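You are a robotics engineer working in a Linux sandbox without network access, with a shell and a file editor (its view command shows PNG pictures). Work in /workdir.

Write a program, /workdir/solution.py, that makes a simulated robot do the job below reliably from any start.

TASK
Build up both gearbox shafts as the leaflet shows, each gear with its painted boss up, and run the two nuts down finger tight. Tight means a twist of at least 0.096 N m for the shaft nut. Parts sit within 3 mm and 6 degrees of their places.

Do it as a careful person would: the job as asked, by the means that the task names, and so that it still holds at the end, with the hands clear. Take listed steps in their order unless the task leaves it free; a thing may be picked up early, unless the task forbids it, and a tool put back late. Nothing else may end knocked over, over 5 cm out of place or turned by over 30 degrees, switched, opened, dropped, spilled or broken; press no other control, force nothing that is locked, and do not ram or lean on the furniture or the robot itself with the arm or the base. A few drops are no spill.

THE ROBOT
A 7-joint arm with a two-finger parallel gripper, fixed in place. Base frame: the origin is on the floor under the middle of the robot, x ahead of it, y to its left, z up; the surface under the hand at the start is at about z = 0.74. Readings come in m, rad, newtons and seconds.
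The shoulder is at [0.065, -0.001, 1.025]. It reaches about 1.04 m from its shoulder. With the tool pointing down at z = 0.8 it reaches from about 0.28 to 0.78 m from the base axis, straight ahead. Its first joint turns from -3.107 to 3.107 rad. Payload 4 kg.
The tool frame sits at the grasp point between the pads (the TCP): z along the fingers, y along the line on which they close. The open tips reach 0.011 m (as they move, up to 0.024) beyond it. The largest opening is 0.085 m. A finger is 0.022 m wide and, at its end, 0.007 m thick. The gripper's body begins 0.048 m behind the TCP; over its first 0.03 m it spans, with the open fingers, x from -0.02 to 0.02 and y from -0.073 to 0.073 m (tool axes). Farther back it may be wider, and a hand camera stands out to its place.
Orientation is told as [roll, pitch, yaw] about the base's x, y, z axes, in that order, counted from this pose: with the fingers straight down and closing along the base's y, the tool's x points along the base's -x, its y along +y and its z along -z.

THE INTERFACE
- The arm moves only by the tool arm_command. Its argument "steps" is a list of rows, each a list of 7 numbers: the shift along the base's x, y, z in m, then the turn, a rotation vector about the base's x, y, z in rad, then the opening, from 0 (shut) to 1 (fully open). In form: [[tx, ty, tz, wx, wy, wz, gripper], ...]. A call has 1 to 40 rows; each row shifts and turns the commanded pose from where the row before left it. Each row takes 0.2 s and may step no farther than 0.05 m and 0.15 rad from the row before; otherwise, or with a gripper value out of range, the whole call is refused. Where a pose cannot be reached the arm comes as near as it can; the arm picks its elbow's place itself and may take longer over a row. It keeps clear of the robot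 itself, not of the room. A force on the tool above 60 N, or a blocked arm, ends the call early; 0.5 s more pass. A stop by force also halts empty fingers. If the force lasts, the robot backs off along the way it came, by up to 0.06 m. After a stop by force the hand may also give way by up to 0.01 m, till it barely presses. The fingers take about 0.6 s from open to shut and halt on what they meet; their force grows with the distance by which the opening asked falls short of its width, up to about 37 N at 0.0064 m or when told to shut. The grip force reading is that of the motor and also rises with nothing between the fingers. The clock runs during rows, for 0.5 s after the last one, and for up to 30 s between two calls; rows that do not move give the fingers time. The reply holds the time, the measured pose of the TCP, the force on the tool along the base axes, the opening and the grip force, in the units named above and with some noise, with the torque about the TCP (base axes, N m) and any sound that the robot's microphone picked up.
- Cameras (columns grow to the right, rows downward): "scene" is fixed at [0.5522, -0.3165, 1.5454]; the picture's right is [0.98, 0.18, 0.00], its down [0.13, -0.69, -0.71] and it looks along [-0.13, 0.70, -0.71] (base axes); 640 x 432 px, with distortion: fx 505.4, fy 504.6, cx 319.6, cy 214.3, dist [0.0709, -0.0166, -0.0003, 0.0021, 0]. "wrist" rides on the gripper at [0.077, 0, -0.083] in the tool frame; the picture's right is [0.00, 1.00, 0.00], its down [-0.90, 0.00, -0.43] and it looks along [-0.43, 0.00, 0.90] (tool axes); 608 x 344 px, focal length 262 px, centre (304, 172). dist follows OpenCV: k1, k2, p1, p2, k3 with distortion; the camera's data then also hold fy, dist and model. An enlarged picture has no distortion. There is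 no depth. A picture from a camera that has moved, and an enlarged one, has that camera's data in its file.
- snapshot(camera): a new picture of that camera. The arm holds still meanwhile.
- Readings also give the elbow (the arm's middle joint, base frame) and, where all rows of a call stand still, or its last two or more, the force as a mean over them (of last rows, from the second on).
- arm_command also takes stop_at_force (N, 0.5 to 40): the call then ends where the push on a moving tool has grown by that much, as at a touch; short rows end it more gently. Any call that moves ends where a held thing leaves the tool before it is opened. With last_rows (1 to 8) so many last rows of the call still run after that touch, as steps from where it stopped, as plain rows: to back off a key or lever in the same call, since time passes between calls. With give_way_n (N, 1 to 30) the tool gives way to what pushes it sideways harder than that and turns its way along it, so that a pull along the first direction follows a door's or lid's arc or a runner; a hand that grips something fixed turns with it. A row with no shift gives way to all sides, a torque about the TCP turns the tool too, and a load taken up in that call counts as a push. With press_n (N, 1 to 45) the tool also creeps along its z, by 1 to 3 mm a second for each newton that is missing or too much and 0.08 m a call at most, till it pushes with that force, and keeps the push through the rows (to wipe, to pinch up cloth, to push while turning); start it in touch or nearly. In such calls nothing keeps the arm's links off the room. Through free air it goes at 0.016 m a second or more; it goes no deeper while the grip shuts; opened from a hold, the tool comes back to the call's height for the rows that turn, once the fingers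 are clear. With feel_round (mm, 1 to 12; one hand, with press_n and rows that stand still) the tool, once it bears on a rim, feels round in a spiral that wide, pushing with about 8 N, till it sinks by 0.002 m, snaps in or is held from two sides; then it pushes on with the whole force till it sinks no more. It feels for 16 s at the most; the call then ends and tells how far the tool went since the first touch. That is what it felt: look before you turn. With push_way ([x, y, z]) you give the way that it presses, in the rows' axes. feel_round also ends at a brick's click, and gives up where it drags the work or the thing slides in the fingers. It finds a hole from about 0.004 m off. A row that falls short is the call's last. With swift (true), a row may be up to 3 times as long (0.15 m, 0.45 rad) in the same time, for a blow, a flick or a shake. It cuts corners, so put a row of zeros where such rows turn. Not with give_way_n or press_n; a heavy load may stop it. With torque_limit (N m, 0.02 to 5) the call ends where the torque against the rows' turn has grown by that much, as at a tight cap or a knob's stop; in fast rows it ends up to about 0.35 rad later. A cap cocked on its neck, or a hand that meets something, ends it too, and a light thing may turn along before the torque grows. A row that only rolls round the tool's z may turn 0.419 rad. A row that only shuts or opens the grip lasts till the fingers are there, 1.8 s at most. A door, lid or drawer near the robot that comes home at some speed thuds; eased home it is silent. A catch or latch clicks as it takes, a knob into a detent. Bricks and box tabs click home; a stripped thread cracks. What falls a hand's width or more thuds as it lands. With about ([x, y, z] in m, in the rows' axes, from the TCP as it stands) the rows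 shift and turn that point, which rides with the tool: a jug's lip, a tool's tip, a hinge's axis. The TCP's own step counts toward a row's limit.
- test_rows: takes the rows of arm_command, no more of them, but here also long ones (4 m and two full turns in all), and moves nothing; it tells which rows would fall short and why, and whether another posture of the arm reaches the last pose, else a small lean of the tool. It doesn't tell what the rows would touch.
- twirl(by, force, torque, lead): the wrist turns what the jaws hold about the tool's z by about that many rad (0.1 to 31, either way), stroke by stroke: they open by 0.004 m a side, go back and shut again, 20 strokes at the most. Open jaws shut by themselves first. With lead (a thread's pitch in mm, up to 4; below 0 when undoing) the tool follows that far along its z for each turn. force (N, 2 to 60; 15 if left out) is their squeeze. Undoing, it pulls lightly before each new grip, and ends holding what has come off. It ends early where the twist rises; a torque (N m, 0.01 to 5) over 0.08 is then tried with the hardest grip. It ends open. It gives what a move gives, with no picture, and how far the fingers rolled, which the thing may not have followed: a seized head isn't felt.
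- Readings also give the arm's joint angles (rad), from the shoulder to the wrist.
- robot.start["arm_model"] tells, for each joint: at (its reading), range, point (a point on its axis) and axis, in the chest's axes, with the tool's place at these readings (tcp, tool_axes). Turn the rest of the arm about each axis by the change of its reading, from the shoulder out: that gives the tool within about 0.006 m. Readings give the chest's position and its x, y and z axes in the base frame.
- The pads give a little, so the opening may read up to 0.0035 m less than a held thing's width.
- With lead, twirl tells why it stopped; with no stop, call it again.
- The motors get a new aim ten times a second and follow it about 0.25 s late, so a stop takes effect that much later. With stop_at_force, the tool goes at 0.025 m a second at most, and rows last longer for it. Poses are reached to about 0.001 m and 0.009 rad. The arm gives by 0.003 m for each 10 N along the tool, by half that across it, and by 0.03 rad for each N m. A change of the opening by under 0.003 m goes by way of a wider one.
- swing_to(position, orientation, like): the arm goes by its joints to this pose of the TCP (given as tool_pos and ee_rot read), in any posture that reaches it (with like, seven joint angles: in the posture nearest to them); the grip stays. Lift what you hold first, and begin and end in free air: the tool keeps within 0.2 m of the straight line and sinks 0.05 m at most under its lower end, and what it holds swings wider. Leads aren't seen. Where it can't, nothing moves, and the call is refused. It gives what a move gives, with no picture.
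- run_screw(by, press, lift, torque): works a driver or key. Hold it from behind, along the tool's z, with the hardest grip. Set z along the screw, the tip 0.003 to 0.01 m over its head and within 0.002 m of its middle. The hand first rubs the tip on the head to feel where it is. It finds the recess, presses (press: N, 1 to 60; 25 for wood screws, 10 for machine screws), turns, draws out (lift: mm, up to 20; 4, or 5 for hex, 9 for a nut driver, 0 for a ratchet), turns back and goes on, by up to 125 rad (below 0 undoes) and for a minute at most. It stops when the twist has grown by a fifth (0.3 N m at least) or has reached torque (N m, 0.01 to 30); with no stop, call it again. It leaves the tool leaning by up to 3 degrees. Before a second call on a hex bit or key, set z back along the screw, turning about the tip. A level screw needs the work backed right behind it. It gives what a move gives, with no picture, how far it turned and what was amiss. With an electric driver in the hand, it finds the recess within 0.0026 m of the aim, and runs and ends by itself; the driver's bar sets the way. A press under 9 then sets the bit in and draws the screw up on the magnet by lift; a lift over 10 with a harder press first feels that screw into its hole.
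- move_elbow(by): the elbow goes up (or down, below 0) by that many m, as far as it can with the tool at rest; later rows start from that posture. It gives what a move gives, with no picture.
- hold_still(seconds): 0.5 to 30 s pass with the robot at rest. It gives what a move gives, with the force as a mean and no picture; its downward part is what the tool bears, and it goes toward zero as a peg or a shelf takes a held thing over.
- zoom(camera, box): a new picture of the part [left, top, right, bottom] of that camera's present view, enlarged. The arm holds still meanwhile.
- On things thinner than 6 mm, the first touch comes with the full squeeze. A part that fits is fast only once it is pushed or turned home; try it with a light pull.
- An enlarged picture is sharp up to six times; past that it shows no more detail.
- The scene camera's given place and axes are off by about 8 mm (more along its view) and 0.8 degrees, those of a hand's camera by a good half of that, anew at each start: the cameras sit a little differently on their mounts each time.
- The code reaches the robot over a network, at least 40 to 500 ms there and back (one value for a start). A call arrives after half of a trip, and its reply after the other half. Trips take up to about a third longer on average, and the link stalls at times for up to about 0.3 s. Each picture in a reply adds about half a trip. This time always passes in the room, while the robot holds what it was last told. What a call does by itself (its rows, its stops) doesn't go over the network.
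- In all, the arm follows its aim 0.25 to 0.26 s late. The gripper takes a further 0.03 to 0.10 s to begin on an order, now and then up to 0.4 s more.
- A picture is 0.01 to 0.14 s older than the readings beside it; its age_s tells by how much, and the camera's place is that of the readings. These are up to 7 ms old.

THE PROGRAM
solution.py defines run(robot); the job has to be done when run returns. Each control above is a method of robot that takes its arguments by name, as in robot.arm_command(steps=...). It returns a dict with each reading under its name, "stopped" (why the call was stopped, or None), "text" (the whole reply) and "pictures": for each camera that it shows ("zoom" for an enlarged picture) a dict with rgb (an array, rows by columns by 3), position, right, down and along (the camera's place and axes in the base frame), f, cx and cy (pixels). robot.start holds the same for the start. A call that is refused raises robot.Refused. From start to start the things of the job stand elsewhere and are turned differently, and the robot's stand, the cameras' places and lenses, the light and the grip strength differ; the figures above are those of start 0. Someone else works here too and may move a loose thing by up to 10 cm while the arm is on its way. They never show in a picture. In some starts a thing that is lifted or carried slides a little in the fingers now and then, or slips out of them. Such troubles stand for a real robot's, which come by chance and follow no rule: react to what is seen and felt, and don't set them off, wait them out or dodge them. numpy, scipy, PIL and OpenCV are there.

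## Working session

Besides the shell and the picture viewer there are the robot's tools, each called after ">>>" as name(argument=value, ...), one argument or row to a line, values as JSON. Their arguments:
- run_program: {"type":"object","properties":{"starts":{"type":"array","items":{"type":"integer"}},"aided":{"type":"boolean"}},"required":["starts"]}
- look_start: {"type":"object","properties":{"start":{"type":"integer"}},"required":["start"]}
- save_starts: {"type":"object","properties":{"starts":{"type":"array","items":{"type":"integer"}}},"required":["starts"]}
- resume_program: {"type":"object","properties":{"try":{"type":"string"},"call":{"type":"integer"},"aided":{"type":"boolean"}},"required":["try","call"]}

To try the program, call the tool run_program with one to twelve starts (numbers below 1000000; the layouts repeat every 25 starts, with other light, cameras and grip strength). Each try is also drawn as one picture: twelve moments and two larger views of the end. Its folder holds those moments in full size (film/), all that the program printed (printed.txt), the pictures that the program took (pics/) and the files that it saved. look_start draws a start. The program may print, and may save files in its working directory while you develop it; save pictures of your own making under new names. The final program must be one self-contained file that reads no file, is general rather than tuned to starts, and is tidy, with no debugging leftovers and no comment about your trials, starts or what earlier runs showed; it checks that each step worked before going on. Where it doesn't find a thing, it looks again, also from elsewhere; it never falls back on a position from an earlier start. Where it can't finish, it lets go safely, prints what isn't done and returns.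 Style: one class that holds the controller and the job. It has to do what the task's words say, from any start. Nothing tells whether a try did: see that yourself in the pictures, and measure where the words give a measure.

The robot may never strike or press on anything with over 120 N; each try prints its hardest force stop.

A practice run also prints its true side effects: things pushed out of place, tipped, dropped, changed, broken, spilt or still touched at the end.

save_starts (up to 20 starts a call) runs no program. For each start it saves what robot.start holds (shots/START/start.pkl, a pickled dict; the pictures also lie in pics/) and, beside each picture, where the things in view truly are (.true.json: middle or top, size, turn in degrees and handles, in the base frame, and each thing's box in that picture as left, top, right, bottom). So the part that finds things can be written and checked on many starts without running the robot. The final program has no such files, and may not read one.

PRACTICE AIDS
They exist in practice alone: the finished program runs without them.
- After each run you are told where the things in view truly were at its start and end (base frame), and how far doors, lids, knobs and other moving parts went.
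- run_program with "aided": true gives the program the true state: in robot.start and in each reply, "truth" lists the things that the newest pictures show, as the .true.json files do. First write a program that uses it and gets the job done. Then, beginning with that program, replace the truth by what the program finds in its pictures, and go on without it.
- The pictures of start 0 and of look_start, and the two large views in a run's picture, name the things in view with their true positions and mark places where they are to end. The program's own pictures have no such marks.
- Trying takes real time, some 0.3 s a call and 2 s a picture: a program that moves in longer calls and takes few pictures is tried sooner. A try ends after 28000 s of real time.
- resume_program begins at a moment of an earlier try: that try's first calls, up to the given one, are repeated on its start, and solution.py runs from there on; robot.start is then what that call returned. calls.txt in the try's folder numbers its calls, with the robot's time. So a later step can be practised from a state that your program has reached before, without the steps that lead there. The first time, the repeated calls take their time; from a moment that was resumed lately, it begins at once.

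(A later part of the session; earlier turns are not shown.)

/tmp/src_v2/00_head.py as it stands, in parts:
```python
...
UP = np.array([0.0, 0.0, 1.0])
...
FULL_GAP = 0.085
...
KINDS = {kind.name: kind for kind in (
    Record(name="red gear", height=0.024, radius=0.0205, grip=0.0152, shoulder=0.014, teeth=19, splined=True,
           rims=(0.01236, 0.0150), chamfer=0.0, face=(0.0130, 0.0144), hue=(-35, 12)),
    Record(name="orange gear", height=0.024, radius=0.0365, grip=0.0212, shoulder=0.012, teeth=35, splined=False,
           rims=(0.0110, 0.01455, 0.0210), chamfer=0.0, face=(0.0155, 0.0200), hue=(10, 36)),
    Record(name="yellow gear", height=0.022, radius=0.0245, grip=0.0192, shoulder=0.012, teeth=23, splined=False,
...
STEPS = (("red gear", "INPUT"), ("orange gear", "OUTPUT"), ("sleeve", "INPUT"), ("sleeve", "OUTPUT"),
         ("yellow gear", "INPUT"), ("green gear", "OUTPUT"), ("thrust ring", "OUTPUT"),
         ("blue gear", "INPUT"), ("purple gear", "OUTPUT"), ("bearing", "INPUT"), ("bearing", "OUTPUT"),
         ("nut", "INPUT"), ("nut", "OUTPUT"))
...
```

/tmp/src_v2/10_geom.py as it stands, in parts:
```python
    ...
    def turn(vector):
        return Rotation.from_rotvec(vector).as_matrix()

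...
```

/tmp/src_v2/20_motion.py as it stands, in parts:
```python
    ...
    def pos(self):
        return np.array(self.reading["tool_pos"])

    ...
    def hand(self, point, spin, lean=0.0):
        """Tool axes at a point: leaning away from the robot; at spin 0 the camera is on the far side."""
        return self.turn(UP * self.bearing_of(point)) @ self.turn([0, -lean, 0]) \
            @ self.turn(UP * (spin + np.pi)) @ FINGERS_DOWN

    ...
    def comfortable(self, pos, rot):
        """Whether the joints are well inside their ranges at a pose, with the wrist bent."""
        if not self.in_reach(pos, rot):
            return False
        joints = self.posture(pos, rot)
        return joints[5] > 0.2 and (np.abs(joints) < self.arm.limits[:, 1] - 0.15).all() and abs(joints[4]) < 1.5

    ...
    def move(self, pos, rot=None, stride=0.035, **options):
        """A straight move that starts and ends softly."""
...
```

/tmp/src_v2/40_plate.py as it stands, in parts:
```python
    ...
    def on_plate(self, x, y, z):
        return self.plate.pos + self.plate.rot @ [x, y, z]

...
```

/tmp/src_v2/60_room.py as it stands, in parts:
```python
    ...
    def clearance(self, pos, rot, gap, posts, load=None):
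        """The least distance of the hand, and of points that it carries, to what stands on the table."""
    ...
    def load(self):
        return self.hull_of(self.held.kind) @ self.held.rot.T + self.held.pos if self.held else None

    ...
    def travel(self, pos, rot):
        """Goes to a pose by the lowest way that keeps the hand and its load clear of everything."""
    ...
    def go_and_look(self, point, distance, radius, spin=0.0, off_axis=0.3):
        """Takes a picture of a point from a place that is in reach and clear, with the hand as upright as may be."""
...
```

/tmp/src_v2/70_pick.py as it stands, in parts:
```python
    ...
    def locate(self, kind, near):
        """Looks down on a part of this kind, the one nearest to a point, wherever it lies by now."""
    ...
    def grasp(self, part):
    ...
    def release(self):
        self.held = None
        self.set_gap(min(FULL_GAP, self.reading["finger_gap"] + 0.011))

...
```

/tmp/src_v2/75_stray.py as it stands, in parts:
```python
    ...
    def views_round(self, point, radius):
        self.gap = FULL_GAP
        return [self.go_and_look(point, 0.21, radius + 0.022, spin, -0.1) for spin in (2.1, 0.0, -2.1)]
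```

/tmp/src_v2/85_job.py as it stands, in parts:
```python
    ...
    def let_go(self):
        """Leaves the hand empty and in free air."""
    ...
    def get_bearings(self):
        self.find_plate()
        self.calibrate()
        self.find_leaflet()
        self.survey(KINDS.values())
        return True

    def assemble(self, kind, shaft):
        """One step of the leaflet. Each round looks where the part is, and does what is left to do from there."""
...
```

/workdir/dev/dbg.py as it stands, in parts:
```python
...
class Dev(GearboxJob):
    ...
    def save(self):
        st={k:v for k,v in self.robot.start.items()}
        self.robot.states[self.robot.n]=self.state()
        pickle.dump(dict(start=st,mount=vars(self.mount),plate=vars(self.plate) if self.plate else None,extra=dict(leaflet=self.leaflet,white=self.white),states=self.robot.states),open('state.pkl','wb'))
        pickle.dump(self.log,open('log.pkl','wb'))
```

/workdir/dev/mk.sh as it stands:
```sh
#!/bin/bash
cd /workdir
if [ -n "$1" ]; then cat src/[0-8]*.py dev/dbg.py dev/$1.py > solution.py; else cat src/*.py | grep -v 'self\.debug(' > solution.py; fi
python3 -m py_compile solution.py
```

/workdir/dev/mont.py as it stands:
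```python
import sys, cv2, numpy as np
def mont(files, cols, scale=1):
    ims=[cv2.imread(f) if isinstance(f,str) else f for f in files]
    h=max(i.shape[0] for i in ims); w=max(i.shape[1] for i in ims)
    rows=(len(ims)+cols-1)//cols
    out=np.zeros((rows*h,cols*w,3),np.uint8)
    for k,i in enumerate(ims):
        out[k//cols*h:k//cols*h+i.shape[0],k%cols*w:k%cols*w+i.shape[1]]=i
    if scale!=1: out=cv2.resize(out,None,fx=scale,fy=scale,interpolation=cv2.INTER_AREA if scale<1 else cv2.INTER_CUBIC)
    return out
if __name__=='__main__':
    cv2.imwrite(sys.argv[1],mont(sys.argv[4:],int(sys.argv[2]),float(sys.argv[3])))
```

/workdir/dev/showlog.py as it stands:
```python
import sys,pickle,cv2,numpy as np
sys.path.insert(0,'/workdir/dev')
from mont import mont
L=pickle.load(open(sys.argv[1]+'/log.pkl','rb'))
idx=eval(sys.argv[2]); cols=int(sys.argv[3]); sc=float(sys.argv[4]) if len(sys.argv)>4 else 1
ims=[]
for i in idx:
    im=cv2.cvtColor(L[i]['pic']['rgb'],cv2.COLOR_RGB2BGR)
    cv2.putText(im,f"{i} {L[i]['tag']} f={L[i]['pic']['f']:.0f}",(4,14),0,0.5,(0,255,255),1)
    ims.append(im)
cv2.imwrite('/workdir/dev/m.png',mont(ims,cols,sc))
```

View /workdir/dev/m2.png

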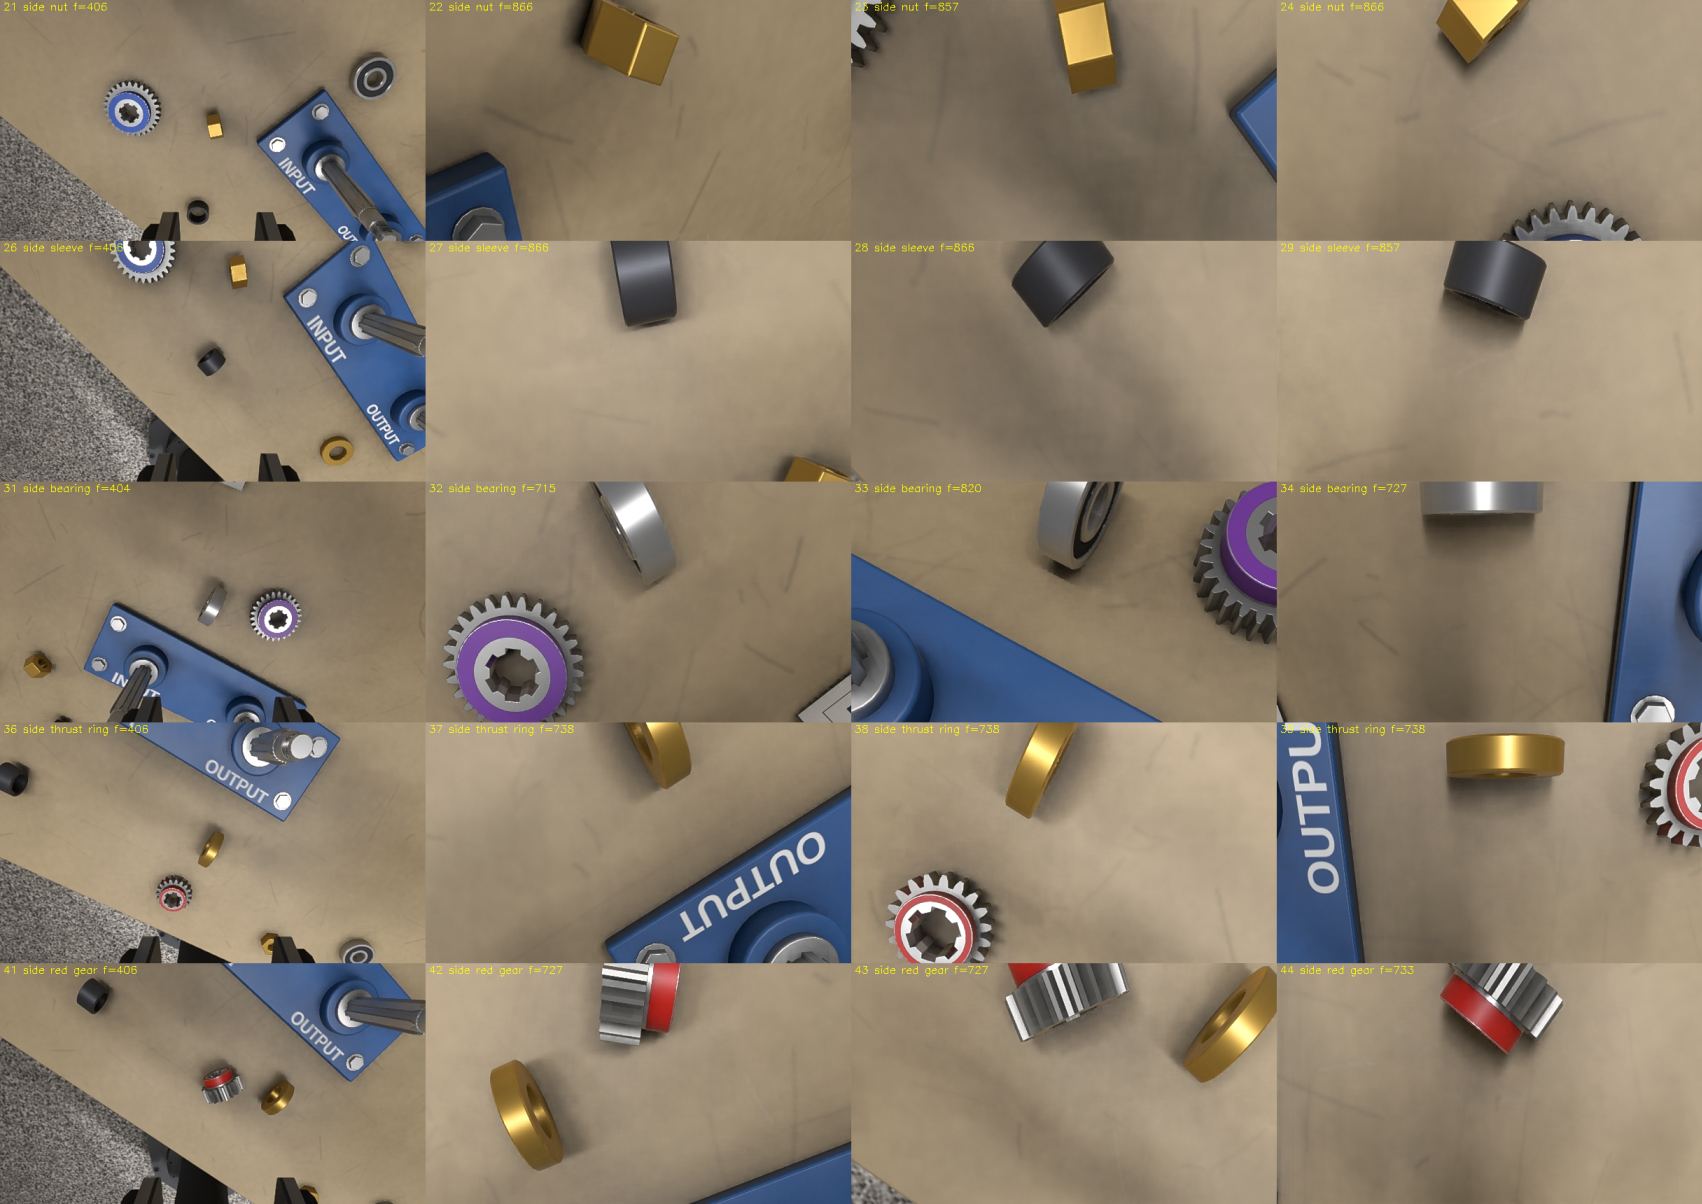

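View /workdir/dev/m.png

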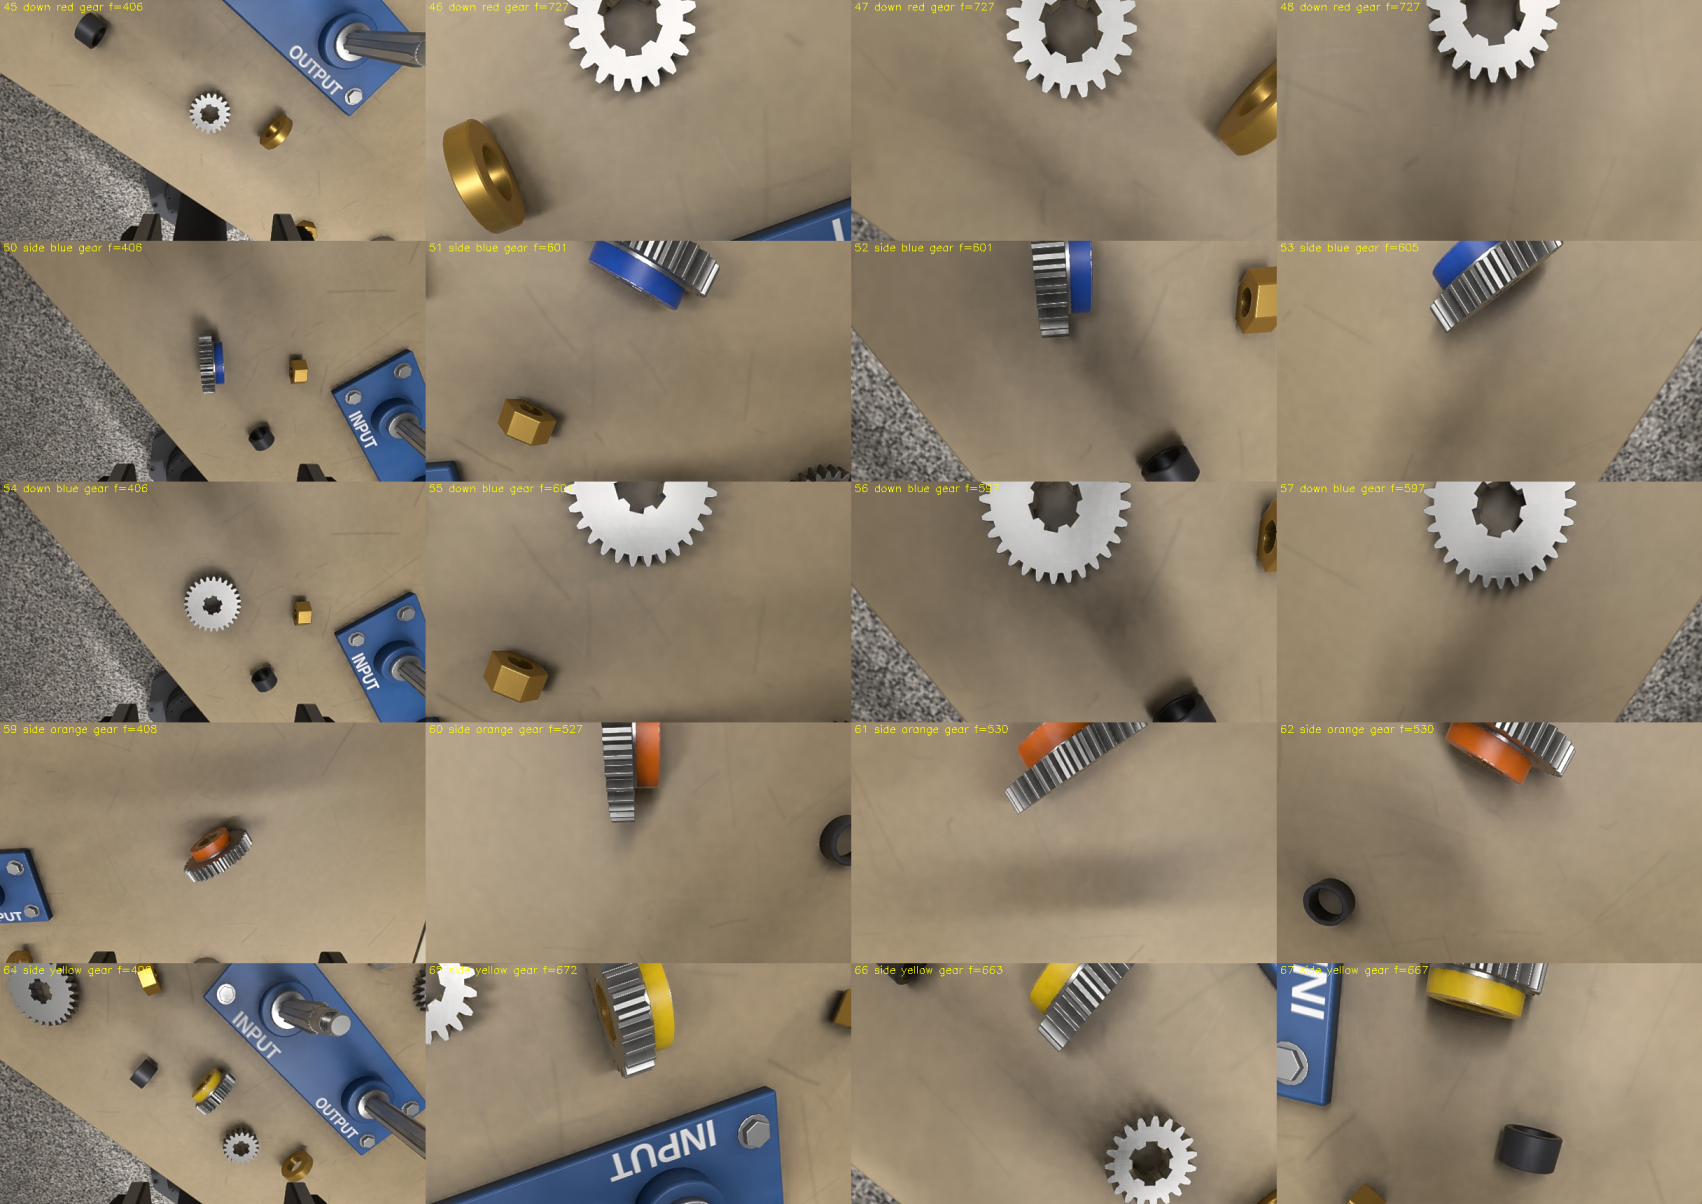

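```bash
cd /workdir && sed -i 's/self.go_and_look(point, 0.21, radius + 0.022, spin, -0.1)/self.go_and_look(point, 0.21, radius + 0.025, spin, 0.55)/' src/75_stray.py && echo >> src/75_stray.py && cat > dev/e13.py <<'E'
NAMES={'sleeve':'black spacer sleeve','bearing':'sealed bearing','thrust ring':'bronze thrust ring','nut':'shaft nut'}
def tname(k): return NAMES.get(k.name,k.name.replace(' gear',' marked gear'))
class Dropper(Dev):
    def drop(self,k,rng):
        self.tag='prep'
        self.grasp(self.locate(k,self.plate.pos)); self.move(self.pos+UP*.05)
        posts=self.posts()
        for _ in range(400):
            x,y=rng.uniform(-.17,.17),rng.uniform(-.075,.085)
            p=self.on_plate(x,y,rng.uniform(.05,.13))
            rot=self.turn(np.array([*rng.normal(0,.45,2),0]))@self.hand(p,rng.uniform(-2,2))
            if self.comfortable(p,rot) and self.clearance(p,rot,.085,posts,self.load())>.008 and all(np.linalg.norm((q.pos-p)[:2])>.04 for q in self.loose): break
        self.travel(p,rot); self.release(); self.robot.hold_still(seconds=2.); self.move(self.pos+UP*.08)
        self.gap=FULL_GAP
        self.tag='over '+k.name
        c=self.on_plate(x,y,.012)
        v=self.go_and_look(c,.31,.13)
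        def mine():
            T=[t for t in self.robot.truth if t['name']==tname(k) and all(np.linalg.norm(np.array(t['centre'][:2])-q.pos[:2])>.012 for q in self.loose+sum(self.stacks.values(),[]) if q.kind is k)]
            return min(T,key=lambda t:np.linalg.norm(np.array(t['centre'])-c)) if T else None
        t=mine()
        if t is None:
            self.robot.snapshot(camera='scene'); t=mine()
            if t is None: print(k.name,'LOST'); return
            self.go_and_look(np.array(t['centre']),.31,.13)
        q=np.array(t['centre'])
        print(k.name,'from',np.round([x,y,p[2]-self.table,np.arccos(-rot[2,2])],2),'to',((q-self.plate.pos)@self.plate.rot).round(3),t['yaw'],t['tilt'],'view',len(self.log))
        self.tag='stray '+k.name
        self.views_round(np.array([*(q[:2]+rng.uniform(-.005,.005,2)),self.table+.018]),k.radius)
        kk=copy.copy(k); kk.name='dropped'; kk.grip=kk.radius=k.radius+.003
        self.loose.append(Record(kind=kk,pos=q+UP*(k.radius if t['tilt']>20 else k.height/2),rot=np.eye(3)))
        self.gone[k.name]=self.gone.get(k.name,0)+1
    gone={}
    def still_loose(self,kind): return super().still_loose(kind)-self.gone.get(kind.name,0)
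def run(robot):
    j=Dropper(robot); rng=np.random.default_rng(int(abs(robot.start['joint angles'][0])*1e4))
    try:
        j.get_bearings()
        n=int(rng.choice([0,2,4]))
        for name,shaft in STEPS[:n]: j.assemble(KINDS[name],shaft)
        for name,_ in STEPS[n:]:
            try: j.drop(KINDS[name],rng)
            except Setback as e:
                print(name,'SETBACK',e)
                try: j.let_go()
                except Setback: pass
    finally: j.save()
E
dev/mk.sh e13
```

```text
(no output)
```

>>> run_program(
  starts=[26,34,35,53],
  aided=true,
)

```text
start 26: the program ran to its end; ended at 687 s after 345 calls; force stops 0; side effects: none; picture: runs/019_start26/film.png
truly, at the start (base frame, m): red marked gear middle [0.227, 0.552, 0.752], turned 128.0 degrees; black spacer sleeve middle [0.07, 0.679, 0.748], turned -169.0 degrees; yellow marked gear middle [0.19, 0.464, 0.751], turned 157.0 degrees; blue marked gear middle [0.198, 0.659, 0.751], turned 13.0 degrees; sealed bearing middle [0.31, 0.311, 0.746], turned 150.0 degrees; orange marked gear middle [0.611, 0.407, 0.752], turned 101.0 degrees; black spacer sleeve middle [0.447, 0.104, 0.748], turned -138.0 degrees; green marked gear middle [0.744, 0.104, 0.752], turned 113.0 degrees; bronze thrust ring middle [0.474, 0.195, 0.745], turned 109.0 degrees; purple marked gear middle [0.648, 0.139, 0.751], turned 17.0 degrees; sealed bearing middle [0.563, -0.011, 0.746], turned -137.0 degrees; shaft nut middle [0.044, 0.571, 0.747], turned -135.0 degrees; shaft nut middle [0.422, 0.513, 0.747], turned 158.0 degrees
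truly, at the end (base frame, m): red marked gear middle [0.347, 0.452, 0.788], turned 135.0 degrees; black spacer sleeve middle [0.347, 0.452, 0.808], turned 153.0 degrees; yellow marked gear middle [0.521, 0.322, 0.758], turned 70.0 degrees; blue marked gear middle [0.192, 0.654, 0.751], turned 11.0 degrees; sealed bearing middle [0.317, 0.354, 0.746], turned -112.0 degrees; orange marked gear middle [0.44, 0.359, 0.788], turned 120.0 degrees; black spacer sleeve middle [0.44, 0.359, 0.808], turned -120.0 degrees; green marked gear middle [0.554, 0.322, 0.769], turned -112.0 degrees; bronze thrust ring middle [0.479, 0.456, 0.745], turned 66.0 degrees; purple marked gear middle [0.255, 0.499, 0.751], turned -23.0 degrees; sealed bearing middle [0.521, 0.379, 0.746], turned -149.0 degrees; shaft nut middle [0.495, 0.205, 0.752], turned -63.0 degrees; shaft nut middle [0.211, 0.269, 0.752], turned -139.0 degrees
Setback: the orange gear is not in the fingers
yellow gear from [0.15 0.05 0.09 0.29] to [0.151 0.034 0.017] 67.0 16 view 44
green gear from [0.17 0.08 0.08 0.31] to [0.173 0.054 0.029] -112.0 38 view 50
thrust ring from [0.03 0.05 0.09 0.48] to [0.025 0.096 0.005] 66.0 180 view 56
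blue gear SETBACK the blue gear is not in the fingers
purple gear from [-0.15 -0.03  0.12  0.47] to [-0.164 -0.032  0.011] -23.0 0 view 64
bearing from [-0.06 -0.06  0.1   0.15] to [-0.016 -0.09   0.006] -111.0 0 view 70
bearing from [0.12 0.07 0.12 0.68] to [0.109 0.071 0.006] -149.0 0 view 76
nut from [ 0.15 -0.06  0.1   0.62] to [-0.032 -0.225  0.012] -139.0 90 view 82
nut from [ 0.14 -0.04  0.09  0.1 ] to [ 0.214 -0.07   0.012] -63.0 90 view 88

start 34: the program ran to its end; ended at 789 s after 374 calls; force stops 0; side effects: none; picture: runs/019_start34/film.png
truly, at the start (base frame, m): red marked gear middle [0.215, 0.421, 0.752], turned -51.0 degrees; black spacer sleeve middle [0.331, 0.464, 0.748], turned 89.0 degrees; yellow marked gear middle [0.287, 0.658, 0.751], turned -146.0 degrees; blue marked gear middle [0.31, 0.329, 0.751], turned -145.0 degrees; sealed bearing middle [0.198, 0.533, 0.746], turned -91.0 degrees; orange marked gear middle [0.852, 0.065, 0.752], turned -172.0 degrees; black spacer sleeve middle [0.455, 0.461, 0.748], turned 138.0 degrees; green marked gear middle [0.8, 0.3, 0.752], turned 125.0 degrees; bronze thrust ring middle [0.651, 0.242, 0.745], turned -115.0 degrees; purple marked gear middle [0.706, 0.044, 0.751], turned 68.0 degrees; sealed bearing middle [0.427, 0.157, 0.746], turned -34.0 degrees; shaft nut middle [0.486, 0.198, 0.747], turned 92.0 degrees; shaft nut middle [0.379, 0.25, 0.747], turned 73.0 degrees
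truly, at the end (base frame, m): red marked gear middle [0.53, 0.39, 0.752], turned -9.0 degrees; black spacer sleeve middle [0.5, 0.339, 0.76], turned 54.0 degrees; yellow marked gear middle [0.387, 0.452, 0.762], turned 116.0 degrees; blue marked gear middle [0.454, 0.476, 0.751], turned -48.0 degrees; sealed bearing middle [0.311, 0.371, 0.753], turned -36.0 degrees; orange marked gear middle [0.329, 0.441, 0.752], turned -17.0 degrees; black spacer sleeve middle [0.48, 0.422, 0.754], turned -20.0 degrees; green marked gear middle [0.584, 0.363, 0.752], turned -146.0 degrees; bronze thrust ring middle [0.38, 0.312, 0.745], turned -46.0 degrees; purple marked gear middle [0.586, 0.23, 0.751], turned 174.0 degrees; sealed bearing middle [0.344, 0.346, 0.746], turned -139.0 degrees; shaft nut middle [0.44, 0.138, 0.747], turned 121.0 degrees; shaft nut middle [0.553, 0.192, 0.752], turned 112.0 degrees
red gear from [0.01 0.08 0.12 0.13] to [0.009 0.084 0.012] -11.0 0 view 22
orange gear from [-0.14 -0.    0.09  0.91] to [-0.17  -0.019  0.012] -17.0 0 view 28
sleeve from [-0.1   0.08  0.11  0.33] to [-0.05   0.073  0.014] -20.0 90 view 34
sleeve from [0.01 0.02 0.12 0.23] to [0.023 0.028 0.02 ] 54.0 0 view 40
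yellow gear from [-0.13  0.    0.09  0.55] to [-0.134  0.029  0.022] 110.0 31 view 46
green gear from [0.09 0.06 0.11 0.57] to [0.065 0.105 0.012] -146.0 180 view 52
thrust ring from [-0.05 -0.07  0.12  0.05] to [-0.043 -0.075  0.005] -46.0 0 view 58
blue gear from [-0.11  0.08  0.13  0.18] to [-0.107  0.093  0.011] -48.0 0 view 64
purple gear from [ 0.16 -0.01  0.06  0.56] to [0.16  0.011 0.011] 173.0 0 view 70
bearing from [-0.1  -0.07  0.13  0.21] to [-0.095 -0.076  0.006] -140.0 180 view 76
bearing from [-0.14 -0.04  0.09  0.2 ] to [-0.134 -0.082  0.013] -36.0 162 view 82
nut from [ 0.11 -0.02  0.12  0.94] to [ 0.164 -0.038  0.012] 112.0 90 view 88
nut from [ 0.11 -0.04  0.11  0.24] to [ 0.164 -0.038  0.012] 112.0 90 view 94

start 35: the program ran to its end; ended at 706 s after 320 calls; force stops 0; side effects: gs spacer1 on the floor; picture: runs/019_start35/film.png
truly, at the start (base frame, m): red marked gear middle [0.637, 0.47, 0.752], turned -8.0 degrees; black spacer sleeve middle [0.489, 0.447, 0.748], turned 159.0 degrees; yellow marked gear middle [0.64, 0.387, 0.751], turned 79.0 degrees; blue marked gear middle [0.698, 0.083, 0.751], turned 36.0 degrees; sealed bearing middle [0.619, 0.269, 0.746], turned -34.0 degrees; orange marked gear middle [0.758, -0.025, 0.752], turned -98.0 degrees; black spacer sleeve middle [0.708, -0.22, 0.748], turned -79.0 degrees; green marked gear middle [0.514, -0.164, 0.752], turned -39.0 degrees; bronze thrust ring middle [0.574, -0.321, 0.745], turned -102.0 degrees; purple marked gear middle [0.677, -0.14, 0.751], turned -114.0 degrees; sealed bearing middle [0.49, -0.408, 0.746], turned 49.0 degrees; shaft nut middle [0.487, 0.051, 0.747], turned 49.0 degrees; shaft nut middle [0.484, 0.238, 0.747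], turned 83.0 degrees
truly, at the end (base frame, m): red marked gear middle [0.463, 0.03, 0.76], turned -142.0 degrees; black spacer sleeve middle [0.696, 0.2, 0.748], turned -145.0 degrees; yellow marked gear middle [0.537, -0.039, 0.751], turned 42.0 degrees; blue marked gear middle [0.628, -0.097, 0.757], turned 41.0 degrees; sealed bearing middle [0.558, 0.08, 0.754], turned -139.0 degrees; orange marked gear middle [0.541, 0.214, 0.752], turned -168.0 degrees; green marked gear middle [0.549, -0.111, 0.752], turned 5.0 degrees; bronze thrust ring middle [0.639, 0.215, 0.745], turned -114.0 degrees; purple marked gear middle [0.623, 0.047, 0.763], turned 145.0 degrees; sealed bearing middle [0.541, 0.136, 0.746], turned -138.0 degrees; shaft nut middle [0.476, 0.054, 0.747], turned 43.0 degrees; shaft nut middle [0.484, 0.238, 0.747], turned 83.0 degrees
red gear from [ 0.05 -0.06  0.08  0.68] to [ 0.029 -0.151  0.02 ] -145.0 27 view 23
orange gear from [-0.13 -0.07  0.08  0.4 ] to [-0.154 -0.074  0.012] -168.0 0 view 29
sleeve from [-0.01 -0.06  0.12  0.02] to [ 0.099  0.051 -0.732] -26.0 0 view 35
sleeve from [-0.15  0.06  0.06  0.13] to [-0.141  0.081  0.008] -145.0 0 view 41
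yellow gear from [ 0.09 -0.06  0.13  0.4 ] to [ 0.098 -0.078  0.011] 42.0 0 view 47
green gear from [ 0.17 -0.05  0.09  0.3 ] to [ 0.17  -0.066  0.012] 5.0 0 view 53
thrust ring from [-0.17  0.01  0.11  0.35] to [-0.156  0.024  0.005] -114.0 0 view 59
blue gear from [0.14 0.01 0.07 0.04] to [0.156 0.013 0.017] 41.0 13 view 65
purple gear from [0.01 0.02 0.13 0.32] to [0.012 0.008 0.023] 145.0 0 view 71
bearing from [-0.02 -0.07  0.09  0.22] to [-0.021 -0.057  0.014] -139.0 157 view 77
bearing from [-0.11 -0.06  0.09  0.54] to [-0.077 -0.074  0.006] -138.0 0 view 83
nut SETBACK the nut cannot be reached
nut SETBACK the nut cannot be reached

start 53: the program ran to its end; ended at 704 s after 344 calls; force stops 0; side effects: none; picture: runs/019_start53/film.png
truly, at the start (base frame, m): red marked gear middle [0.462, -0.028, 0.752], turned 45.0 degrees; black spacer sleeve middle [0.69, 0.227, 0.748], turned -21.0 degrees; yellow marked gear middle [0.615, 0.229, 0.751], turned -112.0 degrees; blue marked gear middle [0.453, 0.242, 0.751], turned -177.0 degrees; sealed bearing middle [0.559, 0.309, 0.746], turned 179.0 degrees; orange marked gear middle [0.663, -0.242, 0.752], turned -98.0 degrees; black spacer sleeve middle [0.483, 0.125, 0.748], turned -6.0 degrees; green marked gear middle [0.764, -0.308, 0.752], turned 86.0 degrees; bronze thrust ring middle [0.709, -0.411, 0.745], turned 130.0 degrees; purple marked gear middle [0.474, -0.414, 0.751], turned 169.0 degrees; sealed bearing middle [0.546, -0.236, 0.746], turned -154.0 degrees; shaft nut middle [0.381, 0.153, 0.747], turned -12.0 degrees; shaft nut middle [0.717, -0.093, 0.747], turned 152.0 degrees
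truly, at the end (base frame, m): red marked gear middle [0.462, -0.229, 0.761], turned -126.0 degrees; black spacer sleeve middle [0.682, 0.012, 0.754], turned 11.0 degrees; yellow marked gear middle [0.652, -0.288, 0.751], turned -86.0 degrees; blue marked gear middle [0.598, 0.137, 0.751], turned 110.0 degrees; sealed bearing middle [0.694, -0.052, 0.746], turned 126.0 degrees; orange marked gear middle [0.556, -0.181, 0.761], turned -149.0 degrees; black spacer sleeve middle [0.632, -0.011, 0.76], turned 98.0 degrees; green marked gear middle [0.647, -0.246, 0.763], turned -81.0 degrees; bronze thrust ring middle [0.618, -0.17, 0.757], turned 89.0 degrees; purple marked gear middle [0.528, 0.024, 0.751], turned 125.0 degrees; sealed bearing middle [0.605, 0.102, 0.764], turned -143.0 degrees; shaft nut middle [0.381, 0.153, 0.747], turned -12.0 degrees; shaft nut middle [0.716, 0.06, 0.747], turned -150.0 degrees; leaflet middle [0.889, 0.128, 0.873], turned -86.0 degrees
red gear from [ 0.15 -0.06  0.08  0.75] to [ 0.091 -0.07   0.021] -111.0 90 view 23
orange gear from [ 0.13 -0.03  0.09  0.61] to [ 0.138 -0.051  0.022] -153.0 18 view 29
sleeve from [-0.03  0.03  0.1   0.11] to [-0.03   0.017  0.02 ] 98.0 0 view 35
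sleeve from [-0.08  0.06  0.08  0.25] to [-0.053  0.067  0.014] 11.0 90 view 41
yellow gear from [ 0.15 -0.01  0.09  0.1 ] to [0.24  0.034 0.011] -77.0 180 view 47
green gear from [ 0.13 -0.01  0.13  0.72] to [0.205 0.032 0.023] -81.0 141 view 53
thrust ring from [0.13 0.01 0.12 0.34] to [0.129 0.003 0.017] 89.0 0 view 59
blue gear from [-0.17 -0.01  0.07  0.51] to [-0.178 -0.017  0.011] 110.0 0 view 65
purple gear from [-0.01 -0.07  0.09  0.61] to [-0.065 -0.087  0.011] 125.0 0 view 71
bearing from [-0.13 -0.02  0.12  0.26] to [-0.143 -0.01   0.024] -143.0 17 view 77
bearing from [0.01 0.08 0.1  0.04] to [0.011 0.079 0.006] 126.0 0 view 83
bearing SETBACK a move ended early: the arm fell short
nut SETBACK a move ended early: the arm fell short
nut SETBACK a move ended early: the arm fell short
```

```bash
cd /workdir && grep -n "fell short\|LET GO" -B4 runs/019_start53/trace.txt | cut -c1-420 | tail -30; grep -n "LET GO" -B5 runs/019_start26/trace.txt | cut -c1-300; python3 dev/showlog.py runs/019_start26 "[i+d for i in (44,50,56,82,88) for d in (-1,0,1,2)]" 4 0.7
```

```text
328-317 t=663.2 [prep] arm_command {'rows': 7, 'sum': [0.47, -1.31, 79.25, 0.0, -0.0, 0.0], 'g': np.float64(0.0527)} -> [0.696, -0.0521, 0.9196] [-0.019, -0.04, 2.881] F[0.7, 0.2, 0.2] T[-0.04, 0.0, -0.01] g0.0533 0.1 
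329-318 t=665.0 [over bearing] arm_command {'rows': 6, 'sum': [14.94, -3.25, 48.18, -0.02, -0.04, 0.18], 'g': np.float64(0.085)} -> [0.7115, -0.0556, 0.9667] [0.005, -0.002, 3.061] F[0.2, -0.7, -0.1] T[0.01, -0.03, -0.04] g0.0854 0.1 
330-319 t=None [over bearing] zoom {'camera': 'wrist', 'box': [107, 24, 499, 246]} -> None None FNone TNone gNone None pic 82
331-320 t=667.5 [stray bearing] arm_command {'rows': 22, 'sum': [-31.44, 35.37, -110.95, 0.0, 0.0, 2.1], 'g': np.float64(0.085)} -> [0.7033, -0.0485, 0.9465] [0.002, 0.0, -2.833] F[0.6, -0.6, 0.5] T[0.01, -0.01, 0.0] g0.0854 0.1 out of reach, approached as far as the arm can: row 5 (row 5: joint 7 at its end (1 is at the shoulder); short by 0.003 m and 0.052 rad)
332:      # LET GO
--
343-330 t=680.5 [prep] arm_command {'rows': 3, 'sum': [0.0, 0.0, 0.0, 0.0, 0.0, 0.0], 'g': np.float64(0.014)} -> [0.7181, -0.0941, 0.7683] [-0.003, 0.007, 2.12] F[0.06, -0.22, -0.07] T[-0.02, 0.0, 0.0] g0.024 26.5 
344-331 t=682.3 [prep] arm_command {'rows': 6, 'sum': [0.39, -1.17, 50.11, 0.0, -0.0, 0.0], 'g': np.float64(0.014)} -> [0.7177, -0.0947, 0.8186] [0.0, -0.001, 2.119] F[-0.5, 0.2, -0.7] T[0.01, -0.01, 0.03] g0.024 26.5 
345-332 t=684.7 [prep] arm_command {'rows': 8, 'sum': [-0.26, -0.39, 121.46, -0.0, 0.0, 0.0], 'g': np.float64(0.014)} -> [0.7173, -0.0933, 0.9399] [0.0, 0.0, 2.119] F[0.8, -0.2, -1.0] T[-0.01, -0.01, -0.01] g0.024 26.7 
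346-333 t=688.1 [prep] arm_command {'rows': 24, 'sum': [-89.37, 168.8, -0.01, 0.56, 0.22, 2.19], 'g': np.float64(0.014)} -> [0.662, 0.0048, 0.9386] [-0.157, -0.18, -2.815] F[-0.3, -0.1, 0.3] T[0.03, 0.01, 0.01] g0.024 26.2 out of reach, approached as far as the arm can: row 14 (row 14: joint 6, 7 at its end (1 is at the shoulder); short by 0.004 m and 0.052 rad)
347:      # LET GO
--
355-340 t=698.0 [prep] arm_command {'rows': 6, 'sum': [0.03, -0.33, 59.88, -0.0, -0.0, 0.0], 'g': np.float64(0.035)} -> [0.7177, 0.0601, 0.8271] [0.0, 0.005, -3.142] F[-0.1, -0.4, -0.2] T[0.02, 0.03, 0.02] g0.0353 0.1 
356-341 t=700.4 [prep] arm_command {'rows': 9, 'sum': [3.64, -3.65, 141.84, 0.0, -0.04, 0.09], 'g': np.float64(0.035)} -> [0.7212, 0.055, 0.9707] [0.002, 0.047, -3.056] F[0.5, 0.4, 0.0] T[-0.03, -0.02, 0.0] g0.0353 0.0 
357-342 t=None [prep] zoom {'camera': 'wrist', 'box': [107, 24, 498, 245]} -> None None FNone TNone gNone None pic 85
358-343 t=702.7 [prep] arm_command {'rows': 12, 'sum': [-5.08, 4.5, -151.95, -0.03, 0.05, 0.88], 'g': np.float64(0.038)} -> [0.7189, 0.0598, 0.9015] [0.014, 0.031, -2.655] F[-0.1, -0.1, -0.7] T[-0.02, 0.03, 0.03] g0.0383 0.1 out of reach, approached as far as the arm can: row 6 (row 6: joint 7 at its end (1 is at the shoulder); short by 0.015 m and 0.087 rad)
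359:      # LET GO
77-72 t=152.9 [orange gear O] arm_command {'rows': 2, 'sum': [-1.33, 0.31, -28.12, -0.0, 0.0, 0.0], 'g': np.float64(0.0564)} -> [0.6103, 0.4052, 0.7975] [0.0, 0.002, -2.622] F[-0.2, 0.3, -1.0] T[0.01, -0.03, 0.0] g0.0563 0.1 
78-73 t=153.9 [orange gear O] arm_command {'rows': 2, 'sum': [0.16, 0.4, 0.26, -0.0, 0.0, 0.0], 'g': np.float64(0.0564)} -> [0.6103, 0.4064, 0.7981] [0.0, 0.003, -2.622] F[0.4, 0.3, 0.5] T[-0.03, 0.02, 0.02] g0.0563 0.0 
79-74 t=155.7 [orange gear O] arm_command {'stop_at_force': 4, 'rows': 2, 'sum': [0.16, -0.02, -21.95, -0.0, 0.0, 0.0], 'g': np.float64(0.0564)} -> [0.6085, 0.4063, 0.7772] [0.0, 0.002, -2.613] F[0.0, 0.1, 0.4] T[0.0, 0.01, -0.01] g0.0563 0.1 
80-75 t=157.1 [orange gear O] arm_command {'rows': 3, 'sum': [0.0, 0.0, 0.0, 0.0, 0.0, 0.0], 'g': np.float64(0.0324)} -> [0.6088, 0.406, 0.7776] [0.002, 0.003, -2.615] F[0.56, -1.06, 0.66] T[0.02, 0.01, 0.0] g0.0412 19.0 
81-76 t=158.9 [orange gear O] arm_command {'rows': 6, 'sum': [-1.16, -0.32, 51.02, -0.0, 0.0, 0.0], 'g': np.float64(0.0324)} -> [0.6094, 0.4063, 0.8276] [0.0, 0.003, -2.613] F[-0.9, -0.1, -0.6] T[0.01, -0.01, -0.01] g0.0326 0.0 
82:      # LET GO
--
240-218 t=425.4 [prep] arm_command {'rows': 2, 'sum': [-0.65, -0.29, -27.95, -0.0, 0.0, 0.0], 'g': np.float64(0.0564)} -> [0.1975, 0.6575, 0.7971] [0.0, 0.004, -1.831] F[-0.1, 1.3, -0.1] T[-0.02, 0.01, 0.0] g0.0562 0.0 
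241-219 t=426.5 [prep] arm_command {'rows': 2, 'sum': [0.22, 0.49, 0.4, -0.0, 0.0, -0.0], 'g': np.float64(0.0564)} -> [0.1986, 0.6593, 0.7982] [0.0, 0.004, -1.833] F[1.0, 0.9, -0.2] T[0.0, -0.04, 0.03] g0.0562 0.1 
242-220 t=428.2 [prep] arm_command {'stop_at_force': 4, 'rows': 2, 'sum': [-0.16, -0.14, -21.98, -0.0, 0.0, 0.0], 'g': np.float64(0.0564)} -> [0.199, 0.6587, 0.7779] [0.001, -0.005, -1.831] F[-1.0, 0.8, -0.2] T[0.0, -0.01, -0.01] g0.0562 0.1 
243-221 t=429.6 [prep] arm_command {'rows': 3, 'sum': [0.0, 0.0, 0.0, 0.0, 0.0, 0.0], 'g': np.float64(0.0324)} -> [0.1994, 0.6589, 0.7783] [0.001, -0.005, -1.833] F[-0.19, 0.14, 0.39] T[0.02, -0.07, 0.03] g0.042 20.7 
244-222 t=431.4 [prep] arm_command {'rows': 6, 'sum': [0.96, 0.06, 51.48, -0.0, 0.0, -0.0], 'g': np.float64(0.0324)} -> [0.1987, 0.6608, 0.8296] [0.001, -0.003, -1.831] F[0.0, 0.9, 0.1] T[-0.01, 0.02, 0.02] g0.0324 0.1 
245:      # LET GO
```

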